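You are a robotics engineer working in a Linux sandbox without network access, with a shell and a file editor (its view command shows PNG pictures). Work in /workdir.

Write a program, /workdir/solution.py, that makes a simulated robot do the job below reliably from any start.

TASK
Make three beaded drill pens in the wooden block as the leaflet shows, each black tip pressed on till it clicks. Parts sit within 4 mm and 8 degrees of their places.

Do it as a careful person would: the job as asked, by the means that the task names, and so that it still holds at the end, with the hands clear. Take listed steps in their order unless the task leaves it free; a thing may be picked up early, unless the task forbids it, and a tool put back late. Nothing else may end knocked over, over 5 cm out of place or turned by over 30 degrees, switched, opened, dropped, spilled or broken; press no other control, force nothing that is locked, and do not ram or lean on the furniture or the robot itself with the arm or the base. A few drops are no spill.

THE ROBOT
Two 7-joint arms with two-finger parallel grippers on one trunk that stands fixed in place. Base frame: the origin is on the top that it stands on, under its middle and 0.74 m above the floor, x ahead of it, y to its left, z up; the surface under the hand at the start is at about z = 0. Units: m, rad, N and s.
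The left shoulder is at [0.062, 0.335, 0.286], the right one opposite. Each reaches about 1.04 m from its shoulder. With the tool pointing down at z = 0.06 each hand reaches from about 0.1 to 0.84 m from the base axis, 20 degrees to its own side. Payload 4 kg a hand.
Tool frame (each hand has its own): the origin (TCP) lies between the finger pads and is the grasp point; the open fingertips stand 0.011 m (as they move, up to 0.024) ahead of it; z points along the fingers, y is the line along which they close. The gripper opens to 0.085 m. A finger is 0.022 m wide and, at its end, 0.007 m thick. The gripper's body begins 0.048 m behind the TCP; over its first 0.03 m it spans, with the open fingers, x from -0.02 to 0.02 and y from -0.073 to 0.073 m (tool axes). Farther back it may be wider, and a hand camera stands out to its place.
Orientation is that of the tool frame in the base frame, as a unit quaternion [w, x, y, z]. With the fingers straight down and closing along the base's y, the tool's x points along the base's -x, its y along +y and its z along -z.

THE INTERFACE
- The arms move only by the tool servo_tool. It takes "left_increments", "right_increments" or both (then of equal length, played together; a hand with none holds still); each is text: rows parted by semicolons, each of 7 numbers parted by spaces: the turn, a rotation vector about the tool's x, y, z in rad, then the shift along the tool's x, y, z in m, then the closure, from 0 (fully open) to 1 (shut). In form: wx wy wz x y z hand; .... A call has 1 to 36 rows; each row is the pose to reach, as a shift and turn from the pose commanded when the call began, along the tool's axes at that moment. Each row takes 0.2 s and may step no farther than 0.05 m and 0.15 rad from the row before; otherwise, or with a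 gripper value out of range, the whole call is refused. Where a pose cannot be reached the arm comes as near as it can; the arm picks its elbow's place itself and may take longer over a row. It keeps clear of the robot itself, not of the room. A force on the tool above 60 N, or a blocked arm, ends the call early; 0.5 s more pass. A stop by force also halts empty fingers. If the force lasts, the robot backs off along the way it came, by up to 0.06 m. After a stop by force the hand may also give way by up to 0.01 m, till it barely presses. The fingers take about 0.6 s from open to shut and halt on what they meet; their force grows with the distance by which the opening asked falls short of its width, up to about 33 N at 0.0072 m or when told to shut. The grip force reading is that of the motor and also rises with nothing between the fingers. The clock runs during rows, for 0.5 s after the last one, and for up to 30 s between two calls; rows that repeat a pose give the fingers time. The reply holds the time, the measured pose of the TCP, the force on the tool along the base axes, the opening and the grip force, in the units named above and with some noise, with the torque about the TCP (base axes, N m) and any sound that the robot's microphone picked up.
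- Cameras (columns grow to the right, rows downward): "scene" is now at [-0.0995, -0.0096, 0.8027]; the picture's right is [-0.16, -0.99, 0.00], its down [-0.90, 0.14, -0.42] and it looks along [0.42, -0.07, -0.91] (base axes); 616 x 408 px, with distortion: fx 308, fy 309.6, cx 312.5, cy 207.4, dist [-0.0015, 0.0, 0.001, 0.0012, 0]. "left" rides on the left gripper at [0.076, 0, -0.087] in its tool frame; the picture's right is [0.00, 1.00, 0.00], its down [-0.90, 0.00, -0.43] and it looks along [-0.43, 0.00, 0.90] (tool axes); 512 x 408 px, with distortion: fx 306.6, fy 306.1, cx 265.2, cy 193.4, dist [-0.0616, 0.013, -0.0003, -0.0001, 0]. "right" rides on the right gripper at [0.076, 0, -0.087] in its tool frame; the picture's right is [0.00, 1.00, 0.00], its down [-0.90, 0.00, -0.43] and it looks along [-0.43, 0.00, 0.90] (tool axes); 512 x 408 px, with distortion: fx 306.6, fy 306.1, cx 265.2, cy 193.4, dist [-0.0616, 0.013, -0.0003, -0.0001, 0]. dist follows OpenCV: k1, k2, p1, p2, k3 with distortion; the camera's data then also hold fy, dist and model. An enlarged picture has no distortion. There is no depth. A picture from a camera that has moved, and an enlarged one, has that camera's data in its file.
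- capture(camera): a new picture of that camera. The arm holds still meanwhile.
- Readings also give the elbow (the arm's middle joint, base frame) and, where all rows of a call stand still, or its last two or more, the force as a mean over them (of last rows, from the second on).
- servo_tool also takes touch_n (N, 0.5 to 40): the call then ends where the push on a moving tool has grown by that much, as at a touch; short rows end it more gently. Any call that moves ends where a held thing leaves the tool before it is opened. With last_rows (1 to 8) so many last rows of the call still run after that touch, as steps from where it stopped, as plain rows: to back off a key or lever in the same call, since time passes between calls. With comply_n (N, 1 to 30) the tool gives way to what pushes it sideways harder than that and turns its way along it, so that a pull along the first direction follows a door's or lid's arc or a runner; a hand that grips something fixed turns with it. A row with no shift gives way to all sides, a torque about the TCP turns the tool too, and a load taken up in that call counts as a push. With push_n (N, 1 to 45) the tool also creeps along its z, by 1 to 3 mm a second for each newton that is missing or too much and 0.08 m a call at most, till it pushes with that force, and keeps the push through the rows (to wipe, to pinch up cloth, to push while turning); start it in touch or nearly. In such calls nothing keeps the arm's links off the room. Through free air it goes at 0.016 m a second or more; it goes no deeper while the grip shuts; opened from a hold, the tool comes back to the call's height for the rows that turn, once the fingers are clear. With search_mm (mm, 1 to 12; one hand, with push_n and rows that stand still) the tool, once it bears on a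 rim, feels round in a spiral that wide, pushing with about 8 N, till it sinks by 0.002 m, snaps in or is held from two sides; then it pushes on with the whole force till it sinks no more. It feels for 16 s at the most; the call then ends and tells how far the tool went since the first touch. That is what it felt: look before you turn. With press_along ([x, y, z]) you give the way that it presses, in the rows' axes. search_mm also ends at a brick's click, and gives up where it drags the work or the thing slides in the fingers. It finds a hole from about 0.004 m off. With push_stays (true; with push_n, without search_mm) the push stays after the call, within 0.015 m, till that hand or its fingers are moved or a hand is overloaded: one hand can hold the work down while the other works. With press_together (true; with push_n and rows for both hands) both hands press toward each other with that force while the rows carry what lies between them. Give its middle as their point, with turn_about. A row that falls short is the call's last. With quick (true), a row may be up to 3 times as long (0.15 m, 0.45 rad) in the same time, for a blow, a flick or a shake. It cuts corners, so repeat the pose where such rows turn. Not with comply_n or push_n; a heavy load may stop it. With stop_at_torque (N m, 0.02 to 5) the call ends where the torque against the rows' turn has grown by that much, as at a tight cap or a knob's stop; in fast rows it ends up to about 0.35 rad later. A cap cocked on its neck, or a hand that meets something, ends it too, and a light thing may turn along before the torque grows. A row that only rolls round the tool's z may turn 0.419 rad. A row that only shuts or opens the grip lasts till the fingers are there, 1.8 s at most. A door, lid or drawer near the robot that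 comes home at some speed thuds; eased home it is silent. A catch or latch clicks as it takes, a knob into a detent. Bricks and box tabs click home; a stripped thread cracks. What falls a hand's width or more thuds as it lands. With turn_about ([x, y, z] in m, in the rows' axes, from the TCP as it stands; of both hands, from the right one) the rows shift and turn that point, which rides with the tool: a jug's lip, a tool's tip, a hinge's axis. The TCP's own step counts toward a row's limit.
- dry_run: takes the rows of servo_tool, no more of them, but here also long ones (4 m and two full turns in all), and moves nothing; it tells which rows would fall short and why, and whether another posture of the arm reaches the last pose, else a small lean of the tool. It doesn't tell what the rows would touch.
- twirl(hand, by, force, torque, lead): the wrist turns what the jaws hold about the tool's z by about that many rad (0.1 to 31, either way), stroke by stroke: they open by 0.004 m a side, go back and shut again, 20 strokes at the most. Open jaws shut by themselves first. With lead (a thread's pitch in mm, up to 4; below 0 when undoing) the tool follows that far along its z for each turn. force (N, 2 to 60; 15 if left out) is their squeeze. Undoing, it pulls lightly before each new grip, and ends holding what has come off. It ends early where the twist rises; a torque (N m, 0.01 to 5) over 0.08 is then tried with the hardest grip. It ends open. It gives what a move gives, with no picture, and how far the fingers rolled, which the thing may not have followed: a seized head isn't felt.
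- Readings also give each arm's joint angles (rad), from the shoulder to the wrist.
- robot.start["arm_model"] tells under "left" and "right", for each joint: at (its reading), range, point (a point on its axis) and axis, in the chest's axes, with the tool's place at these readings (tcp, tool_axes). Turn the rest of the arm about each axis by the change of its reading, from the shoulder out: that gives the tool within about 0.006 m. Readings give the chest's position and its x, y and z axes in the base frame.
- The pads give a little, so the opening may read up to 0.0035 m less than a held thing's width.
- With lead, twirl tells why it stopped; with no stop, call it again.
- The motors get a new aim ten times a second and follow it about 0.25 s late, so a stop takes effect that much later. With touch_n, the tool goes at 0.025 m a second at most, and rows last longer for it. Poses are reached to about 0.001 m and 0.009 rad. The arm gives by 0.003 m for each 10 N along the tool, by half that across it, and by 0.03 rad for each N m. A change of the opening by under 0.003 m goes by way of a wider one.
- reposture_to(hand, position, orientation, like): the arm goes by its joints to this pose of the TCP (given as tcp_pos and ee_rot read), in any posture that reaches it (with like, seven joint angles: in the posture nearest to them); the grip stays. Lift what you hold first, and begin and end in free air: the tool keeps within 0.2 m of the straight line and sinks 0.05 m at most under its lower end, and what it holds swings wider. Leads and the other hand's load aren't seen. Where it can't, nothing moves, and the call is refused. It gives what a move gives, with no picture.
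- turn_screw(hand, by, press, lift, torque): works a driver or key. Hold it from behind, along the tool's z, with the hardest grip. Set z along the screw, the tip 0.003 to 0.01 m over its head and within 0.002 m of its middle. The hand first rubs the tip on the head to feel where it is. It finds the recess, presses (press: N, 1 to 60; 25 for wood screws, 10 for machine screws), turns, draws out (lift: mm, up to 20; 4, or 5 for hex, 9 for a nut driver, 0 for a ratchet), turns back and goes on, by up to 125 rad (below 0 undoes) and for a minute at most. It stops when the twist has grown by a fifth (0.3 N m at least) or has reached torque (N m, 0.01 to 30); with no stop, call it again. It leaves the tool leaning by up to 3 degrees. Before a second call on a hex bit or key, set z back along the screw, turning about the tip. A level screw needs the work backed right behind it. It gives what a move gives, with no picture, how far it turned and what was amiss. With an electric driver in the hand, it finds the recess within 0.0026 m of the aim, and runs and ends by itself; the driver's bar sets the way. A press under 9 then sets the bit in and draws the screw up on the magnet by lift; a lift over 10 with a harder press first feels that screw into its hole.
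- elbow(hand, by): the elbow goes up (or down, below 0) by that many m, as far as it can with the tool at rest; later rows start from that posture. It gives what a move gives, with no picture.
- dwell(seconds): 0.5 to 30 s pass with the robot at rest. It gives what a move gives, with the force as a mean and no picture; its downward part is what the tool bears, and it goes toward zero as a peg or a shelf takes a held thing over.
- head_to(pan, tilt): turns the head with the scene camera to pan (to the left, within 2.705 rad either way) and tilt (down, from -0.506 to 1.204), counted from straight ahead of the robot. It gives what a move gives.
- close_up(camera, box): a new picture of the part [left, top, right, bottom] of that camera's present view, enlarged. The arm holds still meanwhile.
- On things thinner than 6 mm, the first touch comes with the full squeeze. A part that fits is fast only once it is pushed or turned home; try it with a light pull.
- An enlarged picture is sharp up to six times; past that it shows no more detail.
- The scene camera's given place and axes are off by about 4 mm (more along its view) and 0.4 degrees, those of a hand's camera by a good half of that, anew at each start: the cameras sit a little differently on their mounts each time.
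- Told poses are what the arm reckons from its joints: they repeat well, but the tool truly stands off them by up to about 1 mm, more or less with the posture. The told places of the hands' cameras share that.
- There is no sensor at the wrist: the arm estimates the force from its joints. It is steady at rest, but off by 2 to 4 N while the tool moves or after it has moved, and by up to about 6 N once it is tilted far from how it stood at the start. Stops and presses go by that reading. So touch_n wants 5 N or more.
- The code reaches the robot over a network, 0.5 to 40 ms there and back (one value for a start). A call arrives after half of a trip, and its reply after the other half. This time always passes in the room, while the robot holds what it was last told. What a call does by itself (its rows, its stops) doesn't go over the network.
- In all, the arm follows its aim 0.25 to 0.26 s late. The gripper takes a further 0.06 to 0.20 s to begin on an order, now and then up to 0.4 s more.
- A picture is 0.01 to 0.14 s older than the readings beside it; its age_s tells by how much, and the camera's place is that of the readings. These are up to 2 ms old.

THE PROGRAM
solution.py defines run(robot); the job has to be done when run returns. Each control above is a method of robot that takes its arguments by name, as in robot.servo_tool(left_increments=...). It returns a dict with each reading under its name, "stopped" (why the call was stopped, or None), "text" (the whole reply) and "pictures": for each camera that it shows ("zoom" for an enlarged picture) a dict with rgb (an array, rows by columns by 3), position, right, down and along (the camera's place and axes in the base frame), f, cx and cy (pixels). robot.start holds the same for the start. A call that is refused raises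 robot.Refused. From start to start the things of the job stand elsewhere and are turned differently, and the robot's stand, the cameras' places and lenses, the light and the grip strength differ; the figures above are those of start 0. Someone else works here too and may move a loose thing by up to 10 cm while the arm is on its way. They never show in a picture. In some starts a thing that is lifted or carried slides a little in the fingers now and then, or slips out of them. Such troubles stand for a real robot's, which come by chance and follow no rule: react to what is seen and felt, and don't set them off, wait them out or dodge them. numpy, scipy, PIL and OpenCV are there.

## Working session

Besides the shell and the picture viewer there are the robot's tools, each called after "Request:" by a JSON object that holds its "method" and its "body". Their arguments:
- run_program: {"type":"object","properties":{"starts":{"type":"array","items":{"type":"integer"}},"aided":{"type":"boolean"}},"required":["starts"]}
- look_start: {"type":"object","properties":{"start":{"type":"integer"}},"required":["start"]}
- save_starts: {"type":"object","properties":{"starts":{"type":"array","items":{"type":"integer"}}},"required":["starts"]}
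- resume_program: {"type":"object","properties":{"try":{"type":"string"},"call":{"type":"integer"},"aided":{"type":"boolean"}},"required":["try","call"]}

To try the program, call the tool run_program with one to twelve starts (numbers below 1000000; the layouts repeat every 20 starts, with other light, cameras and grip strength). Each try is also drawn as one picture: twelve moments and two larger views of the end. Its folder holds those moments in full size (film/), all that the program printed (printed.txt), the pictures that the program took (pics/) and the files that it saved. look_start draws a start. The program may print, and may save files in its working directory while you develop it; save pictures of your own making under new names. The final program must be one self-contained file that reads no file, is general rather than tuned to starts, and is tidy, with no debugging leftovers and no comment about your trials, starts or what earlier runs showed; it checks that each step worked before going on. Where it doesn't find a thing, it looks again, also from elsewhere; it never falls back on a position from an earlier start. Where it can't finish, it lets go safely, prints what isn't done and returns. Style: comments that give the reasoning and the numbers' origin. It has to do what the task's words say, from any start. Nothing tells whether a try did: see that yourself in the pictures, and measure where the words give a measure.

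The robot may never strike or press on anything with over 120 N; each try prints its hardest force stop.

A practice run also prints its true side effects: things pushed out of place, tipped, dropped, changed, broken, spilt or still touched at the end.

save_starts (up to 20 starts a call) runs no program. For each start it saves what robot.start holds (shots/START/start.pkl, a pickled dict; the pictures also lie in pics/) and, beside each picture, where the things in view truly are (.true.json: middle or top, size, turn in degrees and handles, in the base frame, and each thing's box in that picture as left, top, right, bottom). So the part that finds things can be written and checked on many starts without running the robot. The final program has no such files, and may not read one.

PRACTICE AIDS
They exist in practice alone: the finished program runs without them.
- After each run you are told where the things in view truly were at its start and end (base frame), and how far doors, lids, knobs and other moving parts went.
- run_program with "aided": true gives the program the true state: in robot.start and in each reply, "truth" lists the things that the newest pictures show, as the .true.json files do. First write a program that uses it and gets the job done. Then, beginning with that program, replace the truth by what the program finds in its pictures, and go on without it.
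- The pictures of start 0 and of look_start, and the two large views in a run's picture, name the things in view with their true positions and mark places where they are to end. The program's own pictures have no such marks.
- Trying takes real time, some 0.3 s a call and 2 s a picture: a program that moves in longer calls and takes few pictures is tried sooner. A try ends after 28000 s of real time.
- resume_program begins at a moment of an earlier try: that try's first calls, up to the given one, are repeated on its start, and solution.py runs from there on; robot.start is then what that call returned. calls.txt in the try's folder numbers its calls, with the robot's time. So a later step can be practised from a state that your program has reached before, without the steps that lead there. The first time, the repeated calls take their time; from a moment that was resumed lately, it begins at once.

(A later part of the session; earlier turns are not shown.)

```bash
cd /workdir; cat dev/p4_kit.py dev/p4b_fingers.py dev/p7_find.py
```

```text
# ------------------------------------------------------------------------------------------------
# The kit. All sizes were measured in enlarged pictures. A part's frame sits in its middle, with z
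# along its axis, pointing up when the part is in its place.
# ------------------------------------------------------------------------------------------------

def lathe(profile, facets):
    """The corners of a turned body, from (height, radius) pairs in mm."""
    around = np.arange(facets) * 2 * np.pi / facets
    return np.array([(r * np.cos(a), r * np.sin(a), z) for z, r in profile for a in around]) / 1000


def rings(height, radius, facets):
    """The rims of a bore at the lower and the upper end, as marks."""
    closed = np.arange(facets + 1) % facets
    return [(lathe([(end * height, radius)], facets)[closed], end * Z) for end in (-1, 1)]


@dataclass(eq=False)
class Shape:
    kind: str
    pieces: list        # convex bodies, as their corners
    marks: list
    stretches: list     # where the fingers may hold it: width, and from where to where along the axis
    period: float       # the turn about the axis after which it looks the same; 0 if it is round
    reversible: bool    # whether both ends are alike

    def __post_init__(self):
        self.corners = np.vstack(self.pieces)
        self.foot, self.length = self.corners[:, 2].min(), np.ptp(self.corners[:, 2])
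        self.radius = np.hypot(self.corners[:, 0], self.corners[:, 1]).max()
        self.width = max(width for width, _, _ in self.stretches)
        self.model = Model(self.pieces, self.marks)

    def solids(self, frame):
        return [cylinder(*apply(frame, np.outer([piece[:, 2].min(), piece[:, 2].max()], Z)),
                         np.hypot(piece[:, 0], piece[:, 1]).max()) for piece in self.pieces]

    def spheres(self, frame):
        heights = np.linspace(-0.5, 0.5, 7) * max(self.length - 2 * self.radius, 0)
        return placed(np.array([(0, 0, z, self.radius, 0.003) for z in heights]), frame)


BARREL = Shape("barrel", [lathe([(-60.3, 1.15), (-53.5, 1.15)], 16),                    # brass nib
                          lathe([(-53.5, 2), (-46, 5), (9.5, 5)], 24),                  # body
                          lathe([(-28.5, 7.5), (-25.5, 7.5)], 24),                      # collar
                          lathe([(9.5, 1.4), (58.8, 1.4), (60.3, 0.7)], 16)],           # rod
               [], [(0.0028, 0.0095, 0.058), (0.010, -0.0255, 0.0095)], 0, False)
GRIP = Shape("grip", [lathe([(-17, 7.5), (-13, 9), (13, 9), (17, 7.5)], 24)],
             rings(16, 5.3, 24), [(0.018, -0.013, 0.013)], 0, True)
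TALL_BEAD = Shape("bead", [lathe([(-7.5, 5.5), (-4.6, 8.5), (4.6, 8.5), (7.5, 5.5)], 12)],
                  rings(7.5, 3.3, 12) + rings(6, 1.9, 12), [(0.0164, -0.0046, 0.0046)], np.pi / 6, True)
WIDE_BEAD = Shape("bead", [lathe([(-6.5, 7), (-3.7, 9.5), (3.7, 9.5), (6.5, 7)], 8)],
                  rings(6.5, 3.3, 8) + rings(5.1, 1.9, 8), [(0.0176, -0.0037, 0.0037)], np.pi / 4, True)
BLADE = np.array([(x, y, z) for x in (-1.3, 1.3) for y in (-5.2, 5.2) for z in (3.3, 11)]) / 1000
TIP = Shape("tip", [lathe([(-12, 6.75), (1.8, 6.75)], 24), BLADE], rings(12, 3.3, 24)[:1],
            [(0.0135, -0.012, 0.0018)], np.pi, False)
COLLAR_AT = -0.0285

# The leaflet's steps 2 to 7, each for the left, the middle and the right pen.
STEPS = [("silver",) * 3, ("lilac",) * 3, ("red", "green", "purple"), ("orange", "teal", "pink"),
         ("yellow", "blue", "white"), ("black",) * 3]
SHAPE_OF = {colour: shape for step, shape in
            zip(STEPS, (BARREL, GRIP, TALL_BEAD, WIDE_BEAD, TALL_BEAD, TIP)) for colour in step}


@dataclass(eq=False)
class Part:
    colour: str
    frame: np.ndarray
    score: float = 1.0      # how well the picture that showed it bore it out

    @property
    def shape(self):
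        return SHAPE_OF[self.colour]

    @property
    def position(self):
        return self.frame[:3, 3]

    @property
    def axis(self):
        return self.frame[:3, 2]

    @property
    def upright(self):
        return abs(self.axis[2]) > 0.995

    @property
    def name(self):
        return f"{self.colour} {self.shape.kind}"


# The bench's frame lies on the table under the block's middle hole, with y along the row of holes.
BOARD_TOP, BLOCK_TOP = 0.009, 0.049
BODY_TOP, ROD_TOP = BLOCK_TOP - COLLAR_AT + np.array([0.0098, 0.0603])     # of a barrel in its hole
BOARD = ([-0.100, -0.400, 0], [0.160, 0.400, BOARD_TOP])
BLOCK = ([-0.052, -0.105, BOARD_TOP], [0.028, 0.105, BLOCK_TOP])
TRAY = ([-0.135, 0.434, 0], [0.43, 0.70, 0.062])
TABLE = ([-0.375, -0.570, -0.2], [0.44, 0.70, 0])       # walls stand behind it and to its right
HOLES = np.array([(0, y, BLOCK_TOP) for y in (0.065, 0, -0.065)])
DOTS = np.array([hole - x * X for hole in HOLES for x in (0.0185, 0.030, 0.0415)])     # the colour legend
PEGS = np.array([(x, 0.360, 0) for x in (-0.050, 0.010, 0.070)])       # for the grips, and for the small parts:
PINS = np.array([(x, y, 0) for x in (-0.055, 0, 0.055) for y in (-0.160, -0.215, -0.270, -0.340)])
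RAILS, SLOTS = (-0.0336, 0.0095), (0.160, 0.220, 0.280)
# A barrel lies in a slot with its nib forward, or turned round about the middle between the rails.
RACK = np.array([pose([np.mean(RAILS) + 0.017 * way, y, 0.034], frame_along(way * X, Z))
                 for y in SLOTS for way in (-1, 1)])


def cuboid(low, high):
    return np.array([(x, y, z) for x in (low[0], high[0]) for y in (low[1], high[1]) for z in (low[2], high[2])])


def rectangle(left, right, bottom, top):
    return np.array([(0, left, bottom), (0, right, bottom), (0, right, top), (0, left, top), (0, left, bottom)]), -X


RACK_BOXES = [([x - 0.004, 0.140, BOARD_TOP], [x + 0.004, 0.300, 0.0292]) for x in RAILS] + [
    ([x - 0.004, y - 0.0095, 0.0292], [x + 0.004, y + 0.0095, 0.0340]) for x in RAILS for y in SLOTS]     # cheeks
CIRCLES = [(centre + rings(1, 5.1, 24)[1][0] * [1, 1, 0], Z) for centre in (*HOLES, *DOTS)]
BLOCK_MODEL = Model([cuboid(*BLOCK)], CIRCLES, 0.002)
BOARD_MODEL = Model([cuboid(*corners) for corners in (BOARD, *RACK_BOXES[:2])], [], 0.003)
BENCH_MODEL = Model([cuboid(*corners) for corners in (BLOCK, BOARD, *RACK_BOXES[:2])], CIRCLES, 0.003)
# The leaflet is an A3 sheet that leans back; the dark view from above is at its lower right.
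LEAFLET_LEAN, SHEET, PANEL = 0.56, (0.210, -0.210, 0.003, 0.300), (-0.010, -0.190, 0.014, 0.081)
LEAFLET_MODEL = Model([], [rectangle(*SHEET), rectangle(*PANEL)], 0.004)


@dataclass
class Bench:
    """Everything that stands on the table."""
    frame: np.ndarray                                       # of the board
    block: np.ndarray                                       # the same, till the loose block is shifted
    leaflet: np.ndarray                                     # middle of its foot, z up its face
    loose: list = field(default_factory=list)
    pens: list = field(default_factory=lambda: [[], [], []])
    doubts: list = field(default_factory=list)              # what the last pictures showed too faintly
    decoys: list = field(default_factory=list)              # what a close look showed not to be a part

    @property
    def parts(self):
        return self.loose + sum(self.pens, [])

    def point(self, *local):
        return apply(self.frame, [local])[0]

    def local(self, corners, points):
        """The points in the frame that these corners are given in."""
        frame = self.block if corners is BLOCK else self.frame
        return (np.asarray(points) - frame[:3, 3]) @ frame[:3, :3]

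    def over(self, corners, point, border=0.0):
        at = self.local(corners, point)[:2]
        return np.all(at > np.subtract(corners[0][:2], border)) and np.all(at < np.add(corners[1][:2], border))

    def move_block(self, frame):
        for part in sum(self.pens, []):
            part.frame = frame @ np.linalg.inv(self.block) @ part.frame
        self.block = frame

    def seat(self, pen, shape):
        """The place of the next part on this pen, turned as the leaflet's view from above has it. The
        grip rests on the barrel's collar, the first bead on the top of its body."""
        if shape is BARREL:
            height = -COLLAR_AT
        elif shape is GRIP:
            height = 0.003 - shape.foot
        else:
            height = BODY_TOP - BLOCK_TOP + sum(part.shape.length for part in self.pens[pen][2:]) - shape.foot
        return self.block @ pose(HOLES[pen] + height * Z)

    def missing(self, colour):
        """How many parts of this colour the pens still lack."""
        return sum(STEPS, ()).count(colour) - sum(part.colour == colour for part in sum(self.pens, []))

    def furniture(self):
        return [box(self.frame, *corners) for corners in (
            BOARD, TRAY, ([-1, -1, -0.2], [1, 1.5, 0]), ([-1, -1, 0], [1, TABLE[0][1], 2]),
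            ([TABLE[1][0], -1, 0], [1, 1.5, 2]), ([-1, 0.85, 0], [1, 1.5, 2]),      # shelves stand to the left
            ([-0.11, 0.47, 0], [0.43, 1.2, 0.11]))                                  # cloths in the tray
        ] + [box(self.block, *BLOCK), box(self.leaflet, [-0.003, -0.215, 0], [0.05, 0.215, 0.303])]

    def solids(self, without=None):
        solids = self.furniture() + [box(self.frame, *corners) for corners in RACK_BOXES]
        for feet, height, radius in ((PEGS, 0.026, 0.004), (PINS, 0.015, 0.002)):
            solids += [cylinder(foot, foot + height * Z, radius) for foot in apply(self.frame, feet)]
        return solids + [solid for part in self.parts if part is not without
                         for solid in part.shape.solids(part.frame)]

    def cover(self, point, without=()):
        """The things near this point, which may hide some of what is there."""
        return [(BOARD_MODEL, self.frame), (BLOCK_MODEL, self.block)] + [
            (part.shape.model, part.frame) for part in self.parts
            if part not in without and np.linalg.norm((part.position - point)[:2]) < 0.08]


def slab(outline, low, high):
    """A flat body between two values of y, from its outline in x and z."""
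    return np.array([(x, y, z) for x, z in outline for y in (low, high)])


def finger_model(opening, pads_only=False):
    """Pads, fingers, links and palm in the tool's frame. A pad is 22 by 37 mm with rounded corners; a pale
    stripe runs along its side, from 1.6 to 6.6 mm behind its face."""
    face, tip = opening / 2, fingertips(opening)
    rear, quarter = tip - 0.0372, np.linspace(0, np.pi / 2, 5)
    corner = np.column_stack([0.0066 + 0.0044 * np.cos(quarter), tip - 0.0044 * (1 - np.sin(quarter))])
    outline = np.vstack([corner, corner * [-1, 1], [(0.011, rear), (-0.011, rear)]])
    bodies = [slab(outline, face, face + 0.0066),
              slab([(x, z) for x in (-0.007, 0.007) for z in (tip - 0.006, rear)], face + 0.0066, face + 0.013),
              np.array([(x, y, z) for x in (-0.0175, 0.0175) for y, z in (
                  (face + 0.003, rear - 0.004), (face + 0.03, rear - 0.006), (0.071, -0.075), (0.006, -0.06))]),
              slab([(x, z) for x in (-0.04, 0.04) for z in (-0.075, -0.3)], 0, 0.042)]
    stripe = np.array([(0.011, face + 0.0016, z) for z in (tip - 0.0044, rear)])
    mirrors = ([1, 1, 1], [1, -1, 1])
    return Model([body * mirror for body in bodies[:1 if pads_only else None] for mirror in mirrors],
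                 [(stripe * mirror, X) for mirror in mirrors])


def camera_correction(views, tool):
    """Where a hand's camera truly sits, told by where it sees the open pads. This also leaves out the
    arm's own error, which the told camera pose shares with the told tool pose."""
    pads = finger_model(FULL_OPENING, pads_only=True)
    pads.points = pads.points - CAMERA_AT
    told = tool @ pose(CAMERA_AT)
    fit = Fit(pads, told, [0.0025] * 3 + [0.003] * 3, tool[:3, :3]).refine(
        views, (0.003, 0.0015, 0.0008, 0.0004, 0.0002, 0.0001), draws=1000)
    camera = views[0].told
    return np.linalg.inv(camera) @ told @ np.linalg.inv(fit.frame) @ camera, fit.score


# ------------------------------------------------------------------------------------------------
# Finding things in pictures
# ------------------------------------------------------------------------------------------------

# How each colour shows: its red, green and blue as shares of the strongest of the three, and the tone
# of that one against the floor's. These are medians over pictures from all three cameras.
LOOKS = {"silver": (1, 0.90, 0.78, -0.21), "lilac": (1, 0.78, 0.89, -0.40), "red": (1, 0.32, 0.30, -0.11),
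         "green": (0.50, 1, 0.47, -0.32), "purple": (0.87, 0.50, 1, -0.40), "orange": (1, 0.53, 0.21, 0.04),
         "teal": (0.41, 1, 0.93, -0.24), "pink": (1, 0.54, 0.66, 0.06), "yellow": (1, 0.81, 0.19, 0.06),
         "blue": (0.40, 0.57, 1, -0.26), "white": (1, 0.96, 0.88, 0.12), "black": (1, 0.90, 0.80, -1.10)}
COARSE = (0.003, 0.0015, 0.0007)                 # blurs for pictures with a pixel or two to the mm
FINE = (0.003, 0.0015, 0.0007, 0.0004, 0.0002)   # and for enlarged ones with eight or so
MEASURED = 1.0                                   # the score given to a part after a close look
STANDING, LEANING = np.pi / 2, 0.6               # slopes of a part's axis


def best_matches(view, frames, points, bright):
    """The few frames under which the picture is most nearly bright and dark at the points as told."""
    agreement = []
    for some in np.array_split(frames, 50):     # to save memory
        seen = view.tones_at(apply(some, points)).mean(-1)
        agreement.extend(unit(seen - seen.mean(-1, keepdims=True)) @ (bright - bright.mean()))
    return frames[np.argsort(agreement)[:-9:-1]]


def find_block(view, model):
    """The dark block on its pale board, anywhere within the arms' reach."""
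    x, y = grid((-0.09, 0.15, 0.012), (-0.13, 0.135, 0.012))
    beyond = np.maximum(np.abs(x + 0.012) - 0.040, np.abs(y) - 0.105)
    points = np.column_stack([x, y, np.where(beyond > 0, BOARD_TOP, BLOCK_TOP)])
    keep = (beyond < -0.004) | (beyond > np.where(x > 0, 0.025, 0.008))     # the block hides what is behind it
    x, y, yaw = grid((0.15, 0.52, 0.012), (-0.3, 0.3, 0.012), (-0.32, 0.33, 0.08))
    frames = best_matches(view, pose(np.column_stack([x, y, 0 * x]), turn(Z, yaw)), points[keep], beyond[keep] > 0)
    return best_fit([Fit(model, frame, [0.008, 0.008, 0, 0, 0, 0.04]) for frame in frames],
                    [view], (0.012, 0.006, 0.003))


def find_leaflet(view, bench_frame):
    """The white sheet with its dark panel, behind the board."""
    y, z = grid((-0.24, 0.25, 0.02), (-0.025, 0.11, 0.014))
    within = [(y < left) & (y > right) & (z > bottom) & (z < top) for left, right, bottom, top in (SHEET, PANEL)]
    points, shades = np.column_stack([0 * y, y, z]), np.select(within[::-1], [0, 1], 0.7)
    x, y, yaw = grid((0.16, 0.36, 0.012), (-0.3, 0.3, 0.012), (-0.32, 0.33, 0.08))
    frames = bench_frame @ pose(np.column_stack([x, y, 0 * x]), turn(Z, yaw) @ turn(Y, LEAFLET_LEAN))
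    return best_fit([Fit(LEAFLET_MODEL, frame, [0.008, 0.008, 0, 0, 0.01, 0.04])
                     for frame in best_matches(view, frames, points, shades)], [view], (0.012, 0.006, 0.003))


def floors(bench, view, point):
    """The places on the line of sight through the point where a small part could rest, each with the
    height of its floor. Near an edge there are two."""
    places, covered = [], False
    for corners in (BLOCK, BOARD, TABLE):
        place = view.level_with(point, corners[1][2] + 0.008)
        if bench.over(corners, place, 0.012) and not covered:
            places.append((place, corners[1][2]))
        covered = covered or bench.over(corners, place, -0.012)
    return places


class RestingFit(Fit):
    """One picture hardly tells how far off a part is; that it touches its floor does. So every pose is
    moved along the line of sight till it does."""

    def __init__(self, shape, eye, floor, *arguments):
        super().__init__(shape.model, *arguments)
        self.corners, self.eye, self.floor = shape.corners, eye, floor

    def pose_at(self, offset):
        frame = super().pose_at(offset)
        sight = frame[:3, 3] - self.eye
        return shifted(frame, sight * (self.floor - apply(frame, self.corners)[:, 2].min()) / sight[2])


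def slopes_of(shape):
    """How steeply a resting part's axis may rise, the commonest way first. A lying barrel sags from its
    collar toward its rod; any part may lean on an edge, a tip with either end."""
    if shape is BARREL:
        return -0.06, 0.15, -0.25
    return (STANDING, 0, LEANING, -LEANING) if shape is TIP else (STANDING, 0, LEANING)


def resting_fits(shape, view, point, floor, slope):
    """Guesses for a part that rests on this floor where the point shows, its axis at about this slope."""
    centre, support = view.level_with(point, floor + shape.width / 2), (shape, view.position, floor)
    if slope == STANDING:
        return [RestingFit(*support, pose(centre, turn(Z, yaw)), [0.003, 0.003, 0, 0, 0, 0.2 * bool(shape.period)])
                for yaw in np.arange(0, shape.period or 0.1, 0.4)]
    # A bead lies on a flat, and a tip with its blade any way up. What shows of a barrel is its body.
    rolls, rolling = ((0, 0.8, 1.6, 2.4), 0.3) if shape is TIP else ((shape.period / 2,), 0.1 * (slope > 0))
    step, ahead, lengthwise = (0.26, 0.018, 0.012) if shape is BARREL else (0.52, 0, 0.16 * shape.length)
    spread = [0.002, 0.003, lengthwise, step / 2, 0.03 + 0.35 * abs(slope), rolling]
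    fits = []
    for bearing in np.arange(0, np.pi if shape.reversible and not slope else 6.2, step):
        axes = turn(Z, bearing) @ turn(Y, -slope) @ frame_along(X, Z)
        fits += [RestingFit(*support, pose(centre + ahead * axes[:, 2], axes @ turn(Z, roll)), spread, axes)
                 for roll in rolls]
    return fits


def misfit(colour, tones, floor_tones):
    """How far these tones are from the colour's, in units of their usual scatter. Gloss makes a strong
    colour paler or deeper and lends black the hue of its floor; only greys differ by brightness."""
    middle, look = np.median(tones, axis=0), np.array(LOOKS[colour])
    error = np.append(np.exp(middle - middle.max()), middle.max() - floor_tones.max()) - look
    paler = np.append(1 - look[:3], 0)
    error -= 0.55 * paler * (error @ paler) / max(paler @ paler, 0.25)
    scatter = np.array([0.075, 0.06, 0.085, 0.2 if colour in ("silver", "white", "black") else 0.5])
    return np.linalg.norm(error / scatter) / (1.6 if colour == "black" else 1)


def colour_misfit(view, part):
    """The same for what the picture shows within the part's outline."""
    corners = max(part.shape.pieces, key=len) * 0.85
    outline = cv2.convexHull(np.rint(view.project(apply(part.frame, corners))).astype(np.int32))
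    within = cv2.fillConvexPoly(np.zeros(view.size[::-1], np.uint8), outline, 1) > 0
    around = part.position + 0.02 * turn(view.frame[:3, 2], np.arange(0, 6.2, 0.2)) @ view.frame[:3, 0]
    floor_tones = np.median(view.tones_at(around[None])[0], axis=0)
    return misfit(part.colour, view.tones[within], floor_tones) if within.any() else np.inf


def table_scale(view):
    return view.scale(view.level_with(view.position + view.ray(view.size / 2), 0))


def blobs(view):
    """Spots of about a bead's size that are more colourful, brighter or darker than what is round them:
    how marked each is, a point on the line of sight to it, the tones in its middle and those round it."""
    scale = table_scale(view)
    floor = np.log(cv2.medianBlur(view.rgb, int(0.025 * scale) * 2 + 1).astype(np.float32) + 12)
    change = cv2.GaussianBlur(view.tones, (0, 0), 1) - floor
    grey = change.mean(-1)
    near, reach = int(0.003 * scale) + 1, np.ones((int(0.008 * scale) * 2 + 1,) * 2, np.uint8)
    for contrast in (3 * np.linalg.norm(change - grey[..., None], axis=-1), 2 * grey, -0.7 * grey):
        smooth = cv2.GaussianBlur(contrast.clip(0, 2), (0, 0), 0.0055 * scale)
        # The lesser of the two curvatures: a spot falls off every way, an edge or a seam only one way.
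        xx, yy, xy = (cv2.Sobel(smooth, -1, *order, scale=(0.0055 * scale) ** 2 / 4)
                      for order in ((2, 0), (0, 2), (1, 1)))
        marked = cv2.GaussianBlur(-(xx + yy) - np.hypot(xx - yy, 2 * xy), (0, 0), 1)
        for row, column in np.argwhere((marked == cv2.dilate(marked, reach)) & (marked > 0.04)):
            if view.inside(np.array([column, row]), 0.014 * scale):
                tones = view.tones[row - near:row + near + 1, column - near:column + near + 1].reshape(-1, 3)
                yield marked[row, column], view, view.position + view.ray([column, row]), tones, floor[row, column]


def polished(fit, shape, view, cover):
    """A part that is wrongly turned about its axis still matches most of its edges. So such rivals get a
    second chance against a close look's best fit."""
    rivals = [fit.rival(fit.frame @ pose(rotation=turn(Z, spin))) for spin in np.arange(0, shape.period or 0.1, 0.2)]
    best = best_fit(rivals, [view], FINE[2:], cover)
    return best if best.score > fit.score + 0.02 else fit


def judged(view, bench, colour, fits, blurs, cover=(), draws=150):
    """The best of the guesses, as a part. Its score is that of its edges, less for a wrong colour and
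    for being sunk in the board or the block."""
    fit = best_fit(fits, [view], blurs, cover, draws)
    if blurs is FINE:
        fit = polished(fit, SHAPE_OF[colour], view, cover)
    part = Part(colour, fit.frame)
    points = apply(part.frame, part.shape.corners)
    sunk = max(np.minimum(bench.local(corners, points) - corners[0] + Z, corners[1] - bench.local(corners, points))
               .min(-1).max() for corners in (BOARD, BLOCK))
    part.score = fit.score - 0.02 * colour_misfit(view, part) ** 2 - 0.15 * (sunk > 0.003)
    return part


def identify(view, bench, colour, point, blurs, enough, cover=(), draws=150):
    """How a part of this colour would best explain what shows at the point. Rarer ways to rest are
    tried only while the commoner ones score less than enough."""
    best = Part(colour, pose(point), -np.inf)
    for slope in slopes_of(SHAPE_OF[colour]):
        for _, floor in floors(bench, view, point) if best.score < enough else ():
            fits = resting_fits(SHAPE_OF[colour], view, point, floor, slope)
            part = judged(view, bench, colour, fits, blurs, cover, draws)
            part.score -= 0.03 * (0.1 < abs(slope) < STANDING)
            best = max(best, part, key=lambda part: part.score)
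        if best.score < 0.05 and slope != STANDING:
            break
    return best


def covers(part, view, point, border):
    sight = view.position + np.outer(np.linalg.norm(part.position - view.position) + np.arange(-0.03, 0.03, 0.003),
                                     unit(point - view.position))
    return min(solid.distance(sight).min() for solid in part.shape.solids(part.frame)) <= border


def sightings(views, bench, blockers):
    """The loose parts that these pictures seem to show."""
    wanted, found = [colour for colour in LOOKS if bench.missing(colour)], []
    for slot in (bench.frame @ RACK).reshape(-1, 2, 4, 4) if "silver" in wanted else ():
        middle = slot[:, :3, 3].mean(0)
        view = min(views, key=lambda view: np.abs(view.project(middle) / view.size - 0.5).max())
        if view.inside(view.project(middle), 0.03 * view.scale(middle)):
            fits = [Fit(BARREL.model, way, [0.003, 0.001, 0.0005, 0, 0, 0.01]) for way in slot]
            part = judged(view, bench, "silver", fits, COARSE)
            part.score += 0.12      # two guesses match by chance far less than a free search does
            found += [part] * bool(part.score > 0.39)
    if len(found) >= bench.missing("silver") > 0:
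        wanted.remove("silver")
    markings = apply(bench.block, np.vstack([HOLES, DOTS]))
    for marked, view, point, tones, floor_tones in sorted((blob for view in views for blob in blobs(view)),
                                                          key=lambda blob: -blob[0]):
        places = floors(bench, view, point)
        if (not places or any(part.score > 0.33 and covers(part, view, point, 0.004) for part in found)
                or np.linalg.norm(markings - view.level_with(point, BLOCK_TOP), axis=-1).min() < 0.008
                or hidden(view.position, places[0][0], blockers)):
            continue
        rivals = [identify(view, bench, colour, point, COARSE, 0.38) for colour in wanted
                  if misfit(colour, tones, floor_tones) < 2.8]
        if rivals:
            found.append(max(rivals, key=lambda part: part.score))
            found[-1].score -= max(0.15 - marked, 0)
    return found


def in_plain_view(views, points, blockers):
    return np.any([view.inside(view.project(points), 0.02 * table_scale(view)) & (view.depth(points) > 0)
                   for view in views], axis=0) & ~hidden(views[0].position, points, blockers)


def notice(views, bench, blockers):
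    """Bring the list of loose parts up to date with pictures from one place. Sure sightings are all
    kept, doubtful ones only while too few parts of their colour are known."""
    found = sightings(views, bench, blockers)
    for part in found:
        part.score -= 0.12 * sum(decoy.colour == part.colour and gap(decoy.frame, part.frame)[0] < 0.015
                                 for decoy in bench.decoys)
    found += [part for part in bench.loose
              if part.score >= MEASURED or not in_plain_view(views, part.position, blockers)]
    bench.loose, bench.doubts = [], []
    for part in sorted(found, key=lambda part: -part.score):
        lacking = sum(known.colour == part.colour for known in bench.loose) < bench.missing(part.colour)
        if part.score > 0.03 and all(gap(part.frame, known.frame)[0] > 0.013 for known in bench.loose + bench.doubts):
            (bench.loose if part.score > (0.27 if lacking else 0.42) else bench.doubts).append(part)
```

```bash
cd /workdir; sed -n 1,330p dev/p8_job.py
```

```text
# ------------------------------------------------------------------------------------------------
# Looking
# ------------------------------------------------------------------------------------------------

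# A true fit scores 0.45 to 0.8, one that has the thing wrongly turned less, one to the bare bench under 0.2.
SURE, PRESENT = 0.42, 0.3
# The stretch of table, in the bench's frame, over which parts are looked for.
SEARCH_X, SEARCH_Y = (-0.30, 0.24), (-0.53, 0.46)


class Eyes:
    """The three cameras, and the corrections from their told places to their true ones."""

    def __init__(self, arms):
        self.arms = arms
        self.lenses = {camera: View(picture) for camera, picture in arms.reply["pictures"].items()}
        self.mounts = {hand: np.linalg.inv(arms.tool(hand)) @ self.lenses[hand].told for hand in HANDS}
        self.corrections = {camera: np.eye(4) for camera in self.lenses}

    def lens(self, camera):
        """The camera as it stands now, to aim with; its picture is an old one."""
        lens = self.lenses[camera]
        told = self.arms.tool(camera) @ self.mounts[camera] if camera in HANDS else lens.told
        lens.frame = told @ self.corrections[camera]
        return lens

    def wide(self, camera):
        picture = self.arms.call("capture", camera=camera)["pictures"][camera]
        self.lenses[camera] = View(picture)
        return View(picture, self.corrections[camera])

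    def enlarged(self, camera, middle, share):
        size = self.lenses[camera].size
        half = np.clip(share, 1 / 6, 1) * size / 2
        middle = np.clip(middle, half, size - half)
        corners = np.rint([middle - half, middle + half]).astype(int).ravel().tolist()
        return View(self.arms.call("close_up", camera=camera, box=corners)["pictures"]["zoom"],
                    self.corrections[camera])

    def close(self, camera, points, border):
        """An enlarged picture of these points with a border (m) round them."""
        lens = self.lens(camera)
        pixels, margin = lens.project(points), border * lens.scale(np.mean(points, axis=0))
        low, high = np.maximum(pixels.min(0) - margin, 0), np.minimum(pixels.max(0) + margin, lens.size)
        return self.enlarged(camera, (low + high) / 2, np.max((high - low) / lens.size))

    def tiles(self, points):
        """The head's view of all between these points, in overlapping pieces of two pixels to the mm."""
        lens, share = self.lens("scene"), 1 / 4.5
        pixels, size = lens.project(points), share * lens.size
        low, high = np.maximum(pixels.min(0), 0), np.minimum(pixels.max(0), lens.size)
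        columns, rows = (np.linspace(a + step / 2, b - step / 2, int((b - a - step) / (step - 12)) + 2)
                         for a, b, step in zip(low, high, size))
        return [self.enlarged("scene", np.array([column, row]), share) for row in rows for column in columns]

    def hands(self):
        """The hands that are at work, as things that hide others."""
        return [(finger_model(self.arms.opening(hand)), self.arms.tool(hand))
                for hand in HANDS if not self.arms.rests(hand)]


class Scout:
    """Finds out where things are, and keeps the bench's record of them true."""

    def __init__(self, arms):
        self.arms, self.eyes = arms, Eyes(arms)

    @property
    def bench(self):
        return self.arms.bench

    def get_bearings(self):
        """Find block and leaflet with the head, and then the block again with a hand, which knows its own
        camera's place to a fraction of a millimetre. The difference is the error of the head's camera."""
        view = self.eyes.lens("scene")
        for pan in (0, 0.4, -0.4, None):
            block = find_block(view, BENCH_MODEL)
            leaflet = find_leaflet(view, block.frame)
            if block.score > SURE and leaflet.score > PRESENT:
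                break
            if pan is None:
                raise Hopeless("the block and the leaflet aren't to be seen")
            self.arms.call("head_to", pan=pan, tilt=1.1)
            view = self.eyes.wide("scene")
        self.arms.bench = Bench(block.frame, block.frame, leaflet.frame)
        self.arms.rest_poses = {hand: shifted(REST[hand], block.frame[1, 3] * Y) for hand in HANDS}
        self.arms.rest_both()
        for hand in HANDS:
            self.calibrate(hand)
        self.bench.frame = self.bench.block = self.measure_bench()
        self.bench.leaflet = self.bench.frame @ np.linalg.inv(block.frame) @ leaflet.frame
        self.survey(calibrate=True)

    def calibrate(self, hand):
        """If something behind the pads blurs their outline, turn the hand and look again."""
        pads = [(0.005, side * 0.0455, fingertips(FULL_OPENING) - 0.012) for side in (1, -1)]
        for bearing in (0.5, -0.5, 1.0, 0):
            tool = self.arms.tool(hand)
            correction, score = camera_correction(
                [self.eyes.close(hand, apply(tool, [pad]), 0.024) for pad in pads], tool)
            if score > SURE:
                self.eyes.corrections[hand] = correction
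                return
            self.arms.travel(hand, pose(tool[:3, 3], tool_rotation(bearing)))
        raise Trouble(f"the {hand} camera doesn't see its own fingers")

    def look_at(self, point, distance, **wishes):
        """Aim a hand's camera at the point; tell which hand it is, or None if none can."""
        for hand, tool in viewpoints(self.arms, point, distance, **wishes)[:24:2]:
            if self.arms.has_way(hand, tool, 0.03):
                self.arms.bring(hand, tool, 0.03)
                return hand
        return None

    def watcher(self):
        """The hand whose camera is to see the held part go to its place, or None. A barrel reaches out of its
        own hand's view or behind the fingers, so the other hand comes and looks at it from the side."""
        arms, holder = self.arms, self.arms.holder
        if arms.load.shape is not BARREL:
            return holder
        frame = arms.load_frame()
        swing = np.cross(arms.tool(holder)[:3, 1], frame[:3, 2])
        return self.look_at(apply(frame, [-0.05 * Z])[0], 0.21, hands=[other(holder)], across=swing)

    def measure_bench(self):
        sight = np.zeros(3)
        for _ in range(3):
            hand = self.look_at(self.bench.point(-0.012, 0, BLOCK_TOP), 0.22, across=sight)
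            if hand is None:
                break
            view = self.eyes.wide(hand)
            fits = [Fit(BENCH_MODEL, shifted(self.bench.frame, [x, y, 0]), [0.005, 0.005, 0.0003, 0, 0, 0.015])
                    for x in (-0.01, 0, 0.01) for y in (-0.01, 0, 0.01)]
            fit = best_fit(fits, [view], (0.008, 0.004, 0.002, 0.001, 0.0005), self.eyes.hands(), 500)
            if fit.score > SURE:
                return fit.frame
            sight = view.frame[:3, 2]
        raise Trouble("the hands' cameras don't find the block")

    def blockers(self, camera):
        """What may stand between this camera and a loose part."""
        fixed = replace(self.bench, loose=[]).solids() + TRUNK
        for hand in HANDS:
            fixed += ([box(self.arms.tool(hand), [-0.018, -0.075, -0.05], [0.018, 0.075, 0.024])] if hand == camera
                      else arm_solids(hand, self.arms.joints(hand)))
        return fixed

    def survey(self, calibrate=False):
        """Look the table over with the head. The first time, block and board show where its camera truly
        sits; later on, it shows whether they have been shifted."""
        bench = self.bench
        self.arms.rest_both()
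        wide = self.eyes.wide("scene")
        views = self.eyes.tiles(apply(bench.frame, [(x, y, 0) for x in SEARCH_X for y in SEARCH_Y]))

        def refit(model, frames, spread):
            showing = [view for view in views if view.inside(view.project(apply(frames[0], model.points))).sum() > 40]
            return best_fit([Fit(model, frame, spread) for frame in frames], showing or [wide],
                            (0.008, 0.004, 0.002, 0.001),
                            [(part.shape.model, part.frame) for part in sum(bench.pens, [])], 500)

        if calibrate:
            fit = refit(BENCH_MODEL, [bench.frame], [0.006, 0.006, 0.005, 0.007, 0.007, 0.007])
            true = bench.frame @ np.linalg.inv(fit.frame) @ wide.frame if fit.score > SURE else wide.frame
            self.eyes.corrections["scene"] = np.linalg.inv(wide.told) @ true
            for view in views:
                view.frame = true
        else:
            sliding = [0.006, 0.006, 0, 0, 0, 0.02]
            block = refit(BLOCK_MODEL, [bench.block], sliding)
            if block.score < SURE:
                block = refit(BLOCK_MODEL, [find_block(wide, BLOCK_MODEL).frame], sliding)
            if block.score < SURE:
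                raise Hopeless("the block no longer stands on the board")
            # The block has slid on the board, or the board has taken it along.
            board = refit(BOARD_MODEL, [bench.frame, block.frame @ np.linalg.inv(bench.block) @ bench.frame], sliding)
            bench.move_block(block.frame)
            bench.frame = board.frame if board.score > SURE else bench.frame
        notice(views, bench, self.blockers("scene"))
        return views

    def find(self, colour):
        """The loose parts of this colour. If none is known, the head looks; then a hand goes over the
        table, first where the head can't see. Whatever shows faintly is given a close look: in a bright
        picture, little more is left of a white bead than its bore."""
        def known():
            return [part for part in self.bench.loose if part.colour == colour]

        def follow_doubts():
            for part in [part for part in self.bench.doubts if part.colour == colour][:2]:
                hand = not known() and self.look_at(part.position, 0.17)
                if hand:
                    self.bench.loose.append(part)
                    self.inspect(hand, part)

        if not known():
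            views = self.survey()
            x, y = grid((*SEARCH_X, 0.03), (*SEARCH_Y, 0.03))
            spots = apply(self.bench.frame, np.column_stack([x, y, 0 * x + 0.016]))
            spots = spots[np.min([solid.distance(spots) for solid in self.blockers("scene")], axis=0) > 0.006]
            urgency = 1.0 + 9 * ~in_plain_view(views, spots, self.blockers("scene"))
            follow_doubts()
            while not known() and urgency.any():
                apart = np.linalg.norm(spots[:, None] - spots, axis=-1)
                chosen = np.argmax((apart < 0.09) @ urgency * (urgency > 0))
                hand = self.look_at(spots[chosen], 0.24)
                if hand:
                    view = self.eyes.wide(hand)
                    notice([view], self.bench, self.blockers(hand))
                    urgency[in_plain_view([view], spots, self.blockers(hand)) & (apart[chosen] < 0.18)] = 0
                    follow_doubts()
                urgency[apart[chosen] < 0.035] = 0
        if not known():
            raise Hopeless(f"no {colour} part is to be found")
        return known()

    def inspect(self, hand, part):
        """Measure a loose part closely. If it isn't there, see what else is near, and tell False."""
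        bench = self.bench
        view = self.eyes.close(hand, apply(part.frame, part.shape.corners), 0.014)
        cover = bench.cover(part.position, [part]) + self.eyes.hands()
        rivals = []
        if part.shape is BARREL:
            rivals += [judged(view, bench, part.colour, [Fit(BARREL.model, way, [0.003, 0.002, 0.0005, 0, 0, 0.01])],
                              FINE, cover, 400) for way in bench.frame @ RACK if gap(way, part.frame)[0] < 0.04]
        if all(rival.score < PRESENT for rival in rivals):
            rivals.append(identify(view, bench, part.colour, part.position, FINE, 0.62, cover, 250))
        best = max(rivals, key=lambda rival: rival.score)
        if best.score > PRESENT:
            alike = [Part(colour, best.frame) for colour in LOOKS
                     if SHAPE_OF[colour] is part.shape and bench.missing(colour)]
            truest, wanted = min(alike, key=lambda rival: colour_misfit(view, rival)), part.colour
            part.colour, part.frame, part.score = truest.colour, best.frame, MEASURED
            return part.colour == wanted
        bench.loose.remove(part)
        bench.decoys.append(part)
        notice([self.eyes.wide(hand)], bench, self.blockers(hand))
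        return False

    def measure_hold(self, camera):
        """Note how the part truly sits in the fingers; tell whether it showed. The pads centre it and keep
        it square to their faces, but it can slide and swing between them."""
        arms, shape = self.arms, self.arms.load.shape
        tool, guess = arms.tool(arms.holder), arms.load_frame()
        axes = frame_along(guess[:3, 2], np.cross(tool[:3, 1], guess[:3, 2]))
        view = self.eyes.close(camera, apply(guess, shape.corners), 0.009 + 0.1 * shape.length)
        cover = self.eyes.hands()
        if shape is BARREL:     # seen by the other arm, whose errors aren't the holder's
            spread, swings = [0.002, 0.001, 0.002, 0.004, 0.02, 0], (-0.5, 0.55, 0.1)
        else:
            spread, swings = [0.0012, 0.0004, 0.0012, 0.02, 0.04, 0.05 * bool(shape.period)], (-0.3, 0.4, 0.3)
        fit = best_fit([Fit(shape.model, guess, spread, axes)], [view], FINE[shape is not BARREL:], cover, 600)
        if fit.score < SURE + 0.08 * (shape is not BARREL):
            pads = apply(tool, [[0, 0, fingertips(0.01) - 0.006]])[0]
            slid = [pose(pads + axes @ [x, 0, z], turn(axes[:, 1], swing)) @ shifted(guess, -pads)
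                    for x, z, swing in zip(*grid((-0.005, 0.006, 0.005), (-0.008, 0.009, 0.004), swings))]
            far = best_fit([Fit(shape.model, frame, np.multiply(spread, [2, 1, 2, 2, 3, 2]), axes) for frame in slid],
                           [view], FINE, cover)
            fit = far if far.score > fit.score + 0.07 else fit
        if shape.period:
            fit = polished(fit, shape, view, cover)
        if fit.score > PRESENT:
            arms.hold = np.linalg.inv(tool) @ fit.frame
        return fit.score > PRESENT

    def measure_pen(self, camera, pen):
        """The move from where the pen, or its hole, is thought to be to where this camera sees it; None if
        it isn't there. Held part and pen are seen from one place, so the camera's errors cancel."""
        bench, arms, parts = self.bench, self.arms, self.bench.pens[pen]
        cover = self.eyes.hands() + [(arms.load.shape.model, arms.load_frame())]
        if parts:       # a barrel has a degree of play in its hole
            frame = parts[0].frame
            model = Model([apply(np.linalg.inv(frame) @ part.frame, piece)
                           for part in parts for piece in part.shape.pieces])
            view = self.eyes.close(camera, apply(frame, np.outer([COLLAR_AT, -BARREL.foot], Z)), 0.012)
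            fit = best_fit([Fit(model, frame, [0.0018, 0.0018, 0.0004, 0.005, 0.005, 0])], [view], FINE,
                           cover + bench.cover(frame[:3, 3], parts), 600)
        else:
            frame, view = bench.block, self.eyes.wide(camera)
            fit = best_fit([Fit(BLOCK_MODEL, frame, [0.002, 0.002, 0.0004, 0, 0, 0.005])], [view], FINE[:4],
                           cover + [(part.shape.model, part.frame) for part in sum(bench.pens, [])], 600)
        return fit.frame @ np.linalg.inv(frame) if fit.score > PRESENT else None

    def look_on_pen(self, camera, part, seat):
        """Note how high on its pen the part sits and how it is turned; tell whether it is there. If it is
        not, the edges of the part below may match, but neither that one's colour nor its height."""
        shape, cover = part.shape, self.bench.cover(seat[:3, 3], [part]) + self.eyes.hands()
        spread = [0.0006, 0.0006, 0.0015, 0.01, 0.01, 0.12 * bool(shape.period)]
        view = self.eyes.close(camera, apply(seat, shape.corners), 0.012)
        fit = best_fit([Fit(shape.model, seat, spread)], [view], FINE[1:], cover, 600)
        if fit.score < SURE + 0.08 * (shape is not BARREL):
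            rise = 0.02 if shape is BARREL else ROD_TOP - shape.foot - seat[2, 3]
            view = self.eyes.close(camera, np.vstack(apply(shifted(seat, np.outer([0, rise], Z)), shape.corners)), 0.008)
            fit = best_fit([Fit(shape.model, pose(seat[:3, 3] + up * Z, turn(Z, yaw) @ seat[:3, :3]), spread)
                            for up, yaw in zip(*grid((0, rise, 0.003), (0, shape.period or 0.1, 0.26)))],
                           [view], FINE, cover)
        fit = polished(fit, shape, view, cover)
        rise, turned = fit.frame[2, 3] - seat[2, 3], fit.frame[:3, :3] @ seat[:3, :3].T
        yaw = wrap(np.arctan2(turned[1, 0], turned[0, 0]), shape.period) if shape.period else 0
        part.frame = pose(seat[:3, 3] + rise * Z, turn(Z, yaw) @ seat[:3, :3])
        return fit.score > max(PRESENT, 0.15 + 0.02 * colour_misfit(view, part) ** 2) and rise > -0.005


# ------------------------------------------------------------------------------------------------
# The job
# ------------------------------------------------------------------------------------------------

TOUCH = 8           # N; the force reading wanders by up to 4 N while the tool moves
SQUEEZE = 0.008     # asking for this much less than a part's width gives the full grip
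LET_FALL = 0.001    # a part is let go this far above its place, so that it is never pushed against it
PRESS_LIMIT = 26    # N
TRIES = 7


class Job:
    def __init__(self, robot):
        self.arms = Arms(robot)
        self.scout = Scout(self.arms)
        self.hand = None        # the working hand
        self.troubled = False   # whether it may still hold something, or have moved things

    @property
    def bench(self):
        return self.arms.bench

    def reach_for(self, colour, pen):
        """Bring a hand before a part of this colour and measure it from there: the closing line then lies
        across the line of sight, so the part is centred between the pads however far off it truly is."""
```

```bash
cd /workdir; sed -n 330,604p dev/p8_job.py
```

```text
        across the line of sight, so the part is centred between the pads however far off it truly is."""
        arms, scout = self.arms, self.scout
        for _ in range(6):
            parts = sorted(scout.find(colour), key=lambda part: part.position[1] if part.shape is BARREL
                           else -part.score - part.upright)
            parts.sort(key=lambda part: part.score < MEASURED)
            part, plan = next(((part, plan) for part in parts for plan in [plan_for(arms, part, pen)] if plan),
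                              (parts[0], None))
            for _ in range(3):
                if plan:
                    self.hand = plan.hand
                    arms.bring(plan.hand, standoff(plan.pick), plan.opening)
                else:
                    self.hand = scout.look_at(part.position, 0.17)
                if self.hand is None:
                    raise Trouble(f"the {part.name} is out of reach")
                was_upright = part.upright
                if not scout.inspect(self.hand, part):
                    break
                goals = [plan.goal] if plan and part.upright == was_upright else []
                plan = (prying_plan(arms, part) or first_plan(arms, part, goals, inertia=2)
                        or plan_for(arms, part, pen))
                if plan is None and self.slide(part):
                    break
                plan = plan or plan_for(arms, part, pen, finger_gap=FINGER_GAP / 2)
                if plan is None:
                    raise Trouble(f"there is no room to take hold of the {part.name}")
                distance, angle = gap(arms.tool(self.hand), standoff(plan.pick))
                if plan.hand == self.hand and distance < 0.015 and angle < 0.45:
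                    return part, plan
        raise Trouble(f"the {colour} part is never where it was seen")

    def slide(self, part):
        """Draw a part out of its corner; tell whether there was a way to."""
        arms, way = self.arms, slide_for(self.arms, part)
        if way:
            self.hand, tool, opening, shift = way
            arms.bring(self.hand, standoff(tool), opening)
            part.score = 0.5
            for goal in (tool, shifted(tool, shift)):
                if arms.line(self.hand, goal, 0.003, touch_n=TOUCH):
                    raise Trouble(f"the fingers met something beside the {part.name}")
            part.frame = shifted(part.frame, shift * (1 - FINGER_GAP / SLIDE))
            arms.line(self.hand, standoff(shifted(tool, shift * (1 - FINGER_GAP / SLIDE)), 0.002))
            arms.line(self.hand, standoff(arms.tool(self.hand)), 0.01)
        return bool(way)

    def grasp(self, pick, width, opening):
        """From the standoff, go in along the fingers and shut them."""
        arms, hand = self.arms, self.hand
        arms.line(hand, standoff(pick, 0.035))
        if abs(arms.opening(hand) - opening) > 0.0015:
            arms.set_opening(hand, opening)
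        if arms.line(hand, pick, 0.004, touch_n=TOUCH):
            raise Trouble("the fingers met something on their way to the part")
        arms.settle(hand, pick)
        arms.set_opening(hand, width - SQUEEZE)
        if not arms.grips(hand) or not -0.0036 < arms.opening(hand) - width < 0.0025:
            raise Trouble(f"the fingers shut on {arms.opening(hand) * 1000:.0f} mm, not on the part")

    def pick_up(self, part, plan):
        arms, hand = self.arms, self.hand
        part.score = 0.5        # from here on it may be pushed or dropped
        self.grasp(plan.pick, plan.width, plan.opening)
        arms.load, arms.holder, arms.hold = part, hand, np.linalg.inv(arms.tool(hand)) @ part.frame
        arms.hold[1, 3] = 0
        self.bench.loose.remove(part)
        stopped = (arms.play(hand, plan.lever, touch_n=PRESS_LIMIT)
                   or arms.line(hand, shifted(arms.tool(hand), 0.04 * Z), 0.01))
        if stopped:
            raise Trouble(f"lifting the {part.name}: {stopped}")

    def carry(self, goal, width):
        """Bring the held part above the handiest of the goal's spots, and tell which that is."""
        arms, hand = self.arms, self.hand
        arms.rest(other(hand))
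        solids = arms.obstacles(hand)
        tools, costs, joints = placings(hand, goal, arms.hold, width, solids, SLACK)
        costs += 0.25 * np.abs(joints - inverse(hand, arms.tool(hand))[0]).max(-1)
        choice = shifted(tools[np.argsort(costs)[:np.isfinite(costs).sum()]], goal.rise * Z)
        if not len(choice):
            raise Trouble(f"the {arms.load.name} can't be brought to its place as it is held")
        above = next((tool for tool in choice[:12]
                      if route(hand, arms.tool(hand), tool, arms.outline(hand), solids) is not None), choice[0])
        arms.travel(hand, above)
        arms.settle(hand, above)
        return shifted(above, -goal.rise * Z) @ arms.hold

    def aim(self, goal, width):
        """Carry the part above a spot and measure the hold there; tell the spot and the camera that watches.
        If the part has slid, the hand must stand otherwise than planned, so its way is chosen anew."""
        for _ in range(3):
            spot, hold = self.carry(goal, width), self.arms.hold
            camera = self.scout.watcher()
            if camera and not self.scout.measure_hold(camera) and goal.pen is not None:
                raise Trouble(f"the {self.arms.load.name} doesn't show between the fingers")
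            distance, angle = gap(hold, self.arms.hold)
            if distance < 0.005 and angle < 0.15:
                break
        return spot, camera or self.hand

    def lower(self, spot, goal):
        """Line the part up above the spot and lower it gently; tell how far above the spot it stopped."""
        arms, hand = self.arms, self.hand
        tool = spot @ np.linalg.inv(arms.hold)
        above = shifted(tool, (goal.rise - 0.008) * Z)
        arms.line(hand, above)
        arms.settle(hand, above)
        arms.line(hand, shifted(tool, (LET_FALL + goal.fall) * Z), 0.0025, touch_n=TOUCH)
        return arms.tool(hand)[2, 3] - tool[2, 3]

    def release(self, width):
        arms, hand = self.arms, self.hand
        arms.load = None
        arms.set_opening(hand, max(arms.opening(hand), width) + 2 * RELEASE_GAP)
        back = standoff(arms.tool(hand))
        arms.line(hand, back, 0.01)
        arms.line(hand, back)

    def set_down(self, goal, width):
        """If the part meets something on its way down, it is taken to another of the spots."""
        arms, part = self.arms, self.arms.load
        for last in (False, False, True):
            spot, _ = self.aim(goal, width)
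            others = goal.spots[gap(goal.spots, spot)[0] > 0.045]
            if self.lower(spot, goal) < LET_FALL + goal.fall + 0.003 or last or not len(others):
                break
            arms.line(self.hand, shifted(arms.tool(self.hand), goal.rise * Z), 0.005)
            goal.spots = others
        self.release(width)
        part.frame = spot
        self.bench.loose.append(part)
        arms.rest(other(self.hand))

    def press(self, clicks):
        """Push straight down till the tip clicks; tell whether it did. That takes about 10 N over the last
        4 mm. The arm gives way sideways as it pushes, so each small step aims at the same line again."""
        arms, hand = self.arms, self.hand
        start = arms.tool(hand)
        for _ in range(16):
            sunk = start[2, 3] - arms.tool(hand)[2, 3]
            if arms.clicks > clicks or sunk > 0.010 or arms.force(hand)[2] > PRESS_LIMIT:
                break
            arms.line(hand, shifted(start, -(sunk + 0.0015) * Z))
        if arms.clicks == clicks:
            arms.line(hand, shifted(arms.tool(hand), 0.0004 * max(arms.force(hand)[2], 0) * Z))     # ease off
        return arms.clicks > clicks

    def thread(self, goal, planned, camera):
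        """Lower the held part onto the pen, and tell where its seat is as this camera sees it. If it stops
        on the rim, it is lifted and tried a little nearer or farther: that is what a picture tells worst."""
        arms, hand, scout, clicks = self.arms, self.hand, self.scout, self.arms.clicks
        for nudge in (0, 0.0012, -0.0012, 0.0024, -0.0024):
            move = scout.measure_pen(camera, goal.pen)
            if move is None and not nudge:
                raise Trouble("the pen isn't where it was")
            if move is None:        # the part has stuck and taken the pen up with it: straight down again
                self.lower(shifted(arms.load_frame(), -goal.rise * Z), goal)
                break
            seat = shifted(planned, apply(move, [goal.mouth])[0] - goal.mouth)
            sight = unit((seat[:3, 3] - scout.eyes.lens(camera).position) * [1, 1, 0])
            short = self.lower(shifted(seat, nudge * sight), goal)
            if goal.shape is TIP:
                arms.set_opening(hand, 0)
                if self.press(clicks):
                    break
                scout.measure_hold(camera)
                short = arms.load_frame()[2, 3] - seat[2, 3]
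            # A tip that got as low as its seat without a click has gone down beside the rod.
            if (0.0015 if goal.shape is TIP else -1) < short < goal.entry - 0.003 or not arms.grips(hand):
                break
            arms.line(hand, shifted(arms.tool(hand), (goal.rise - short) * Z), 0.005)
            scout.measure_hold(camera)
        else:
            raise Trouble(f"the {arms.load.name} doesn't go on")
        return seat

    def correct(self, part, seat, pen, clicks):
        """Take hold again of a part on a pen, turn it and push it to its seat; tell which camera can see it
        then. It is never lifted: a tip that is halfway on would take the pen with it."""
        arms, goal = self.arms, Goal(part.shape, seat, pen)
        plan = first_plan(arms, part, [goal], hands=[self.hand], inertia=2)
        if plan:
            arms.bring(plan.hand, standoff(plan.pick), plan.opening)
            self.grasp(plan.pick, plan.width, plan.opening)
            home = seat @ np.linalg.inv(part.frame) @ plan.pick
            arms.line(plan.hand, shifted(home, max(plan.pick[2, 3] - home[2, 3], 0) * Z), touch_n=2 * TOUCH)
            arms.line(plan.hand, home, 0.0025, touch_n=TOUCH)
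            if part.shape is TIP:
                self.press(clicks)
            self.release(plan.width)
        return plan and plan.hand

    def put_on_pen(self, goal, width):
        """Thread the part and look at it. If it hangs above its seat or is turned, that is put right."""
        arms, part, clicks, pen = self.arms, self.arms.load, self.arms.clicks, self.bench.pens[goal.pen]
        planned, camera = self.aim(goal, width)
        seat = self.thread(goal, planned, camera)
        self.release(width)
        for last in (False, False, False, True):
            there = self.scout.look_on_pen(camera, part, seat)
            pen[:] = [below for below in pen if below is not part] + [part] * bool(there)
            if not there:
                raise Trouble(f"the {part.name} isn't on its pen")
            rise, yaw = part.position[2] - seat[2, 3], gap(part.frame, seat)[1]
            if rise < 0.0025 and yaw < 0.09 and (part.shape is not TIP or arms.clicks > clicks):
                break
            camera = not last and self.correct(part, seat, goal.pen, clicks)
            if not camera:
                print(f"Not sure that the {part.name} on pen {goal.pen + 1} sits as it should.")
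                break
        part.frame[:3, 3] = planned[:3, 3]
        arms.rest(other(self.hand))

    def let_go(self):
        """After trouble: set down what the hand still holds, and draw it back open."""
        arms, hand, part = self.arms, self.hand, self.arms.load
        if part and arms.grips(hand):
            try:
                spots = standing_spots(self.bench, part) + lying_spots(self.bench, part)
                return self.set_down(Goal(part.shape, spots), arms.opening(hand))
            except Trouble as trouble:
                print(f"Then {trouble}.")
        if hand and not arms.rests(hand):
            self.release(0.01)

    def add(self, pen, colour):
        """Put a part of this colour on the pen."""
        for _ in range(TRIES):
            try:
                if self.troubled:
                    self.let_go()
                    self.scout.survey()
                    self.troubled = False
                part, plan = self.reach_for(colour, pen)
                self.pick_up(part, plan)
                if plan.goal.pen is not None:
                    return self.put_on_pen(plan.goal, plan.width)
                self.set_down(plan.goal, plan.width)
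                if len(plan.lever):     # that may have nudged the board
                    self.scout.survey()
            except Hopeless:
                raise
            except Trouble as trouble:
                print(f"Pen {pen + 1}, {colour} {SHAPE_OF[colour].kind}: {trouble}.")
                self.troubled = True
                if colour in (part.colour for part in self.bench.pens[pen]):
                    return

    def make_pens(self):
        """Follow the leaflet step by step. A pen that lacks a part gets none of those that go above it."""
        self.scout.get_bearings()
        for done, step in enumerate(STEPS):
            for pen, colour in enumerate(step):
                if len(self.bench.pens[pen]) == done:
                    self.add(pen, colour)

    def withdraw(self):
        if self.troubled:
            self.let_go()
        self.arms.rest_both()


def run(robot):
    job = Job(robot)
    for stage in (job.make_pens, job.withdraw):
        try:
            stage()
        except Trouble as trouble:
            print(f"Stopped: {trouble}.")
    for pen in range(3):
        lacking = [step[pen] for step in STEPS[len(job.bench.pens[pen]) if job.bench else 0:]]
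        if lacking:
            print(f"Not done: pen {pen + 1} from the left lacks its",
                  ", ".join(f"{colour} {SHAPE_OF[colour].kind}" for colour in lacking))
```

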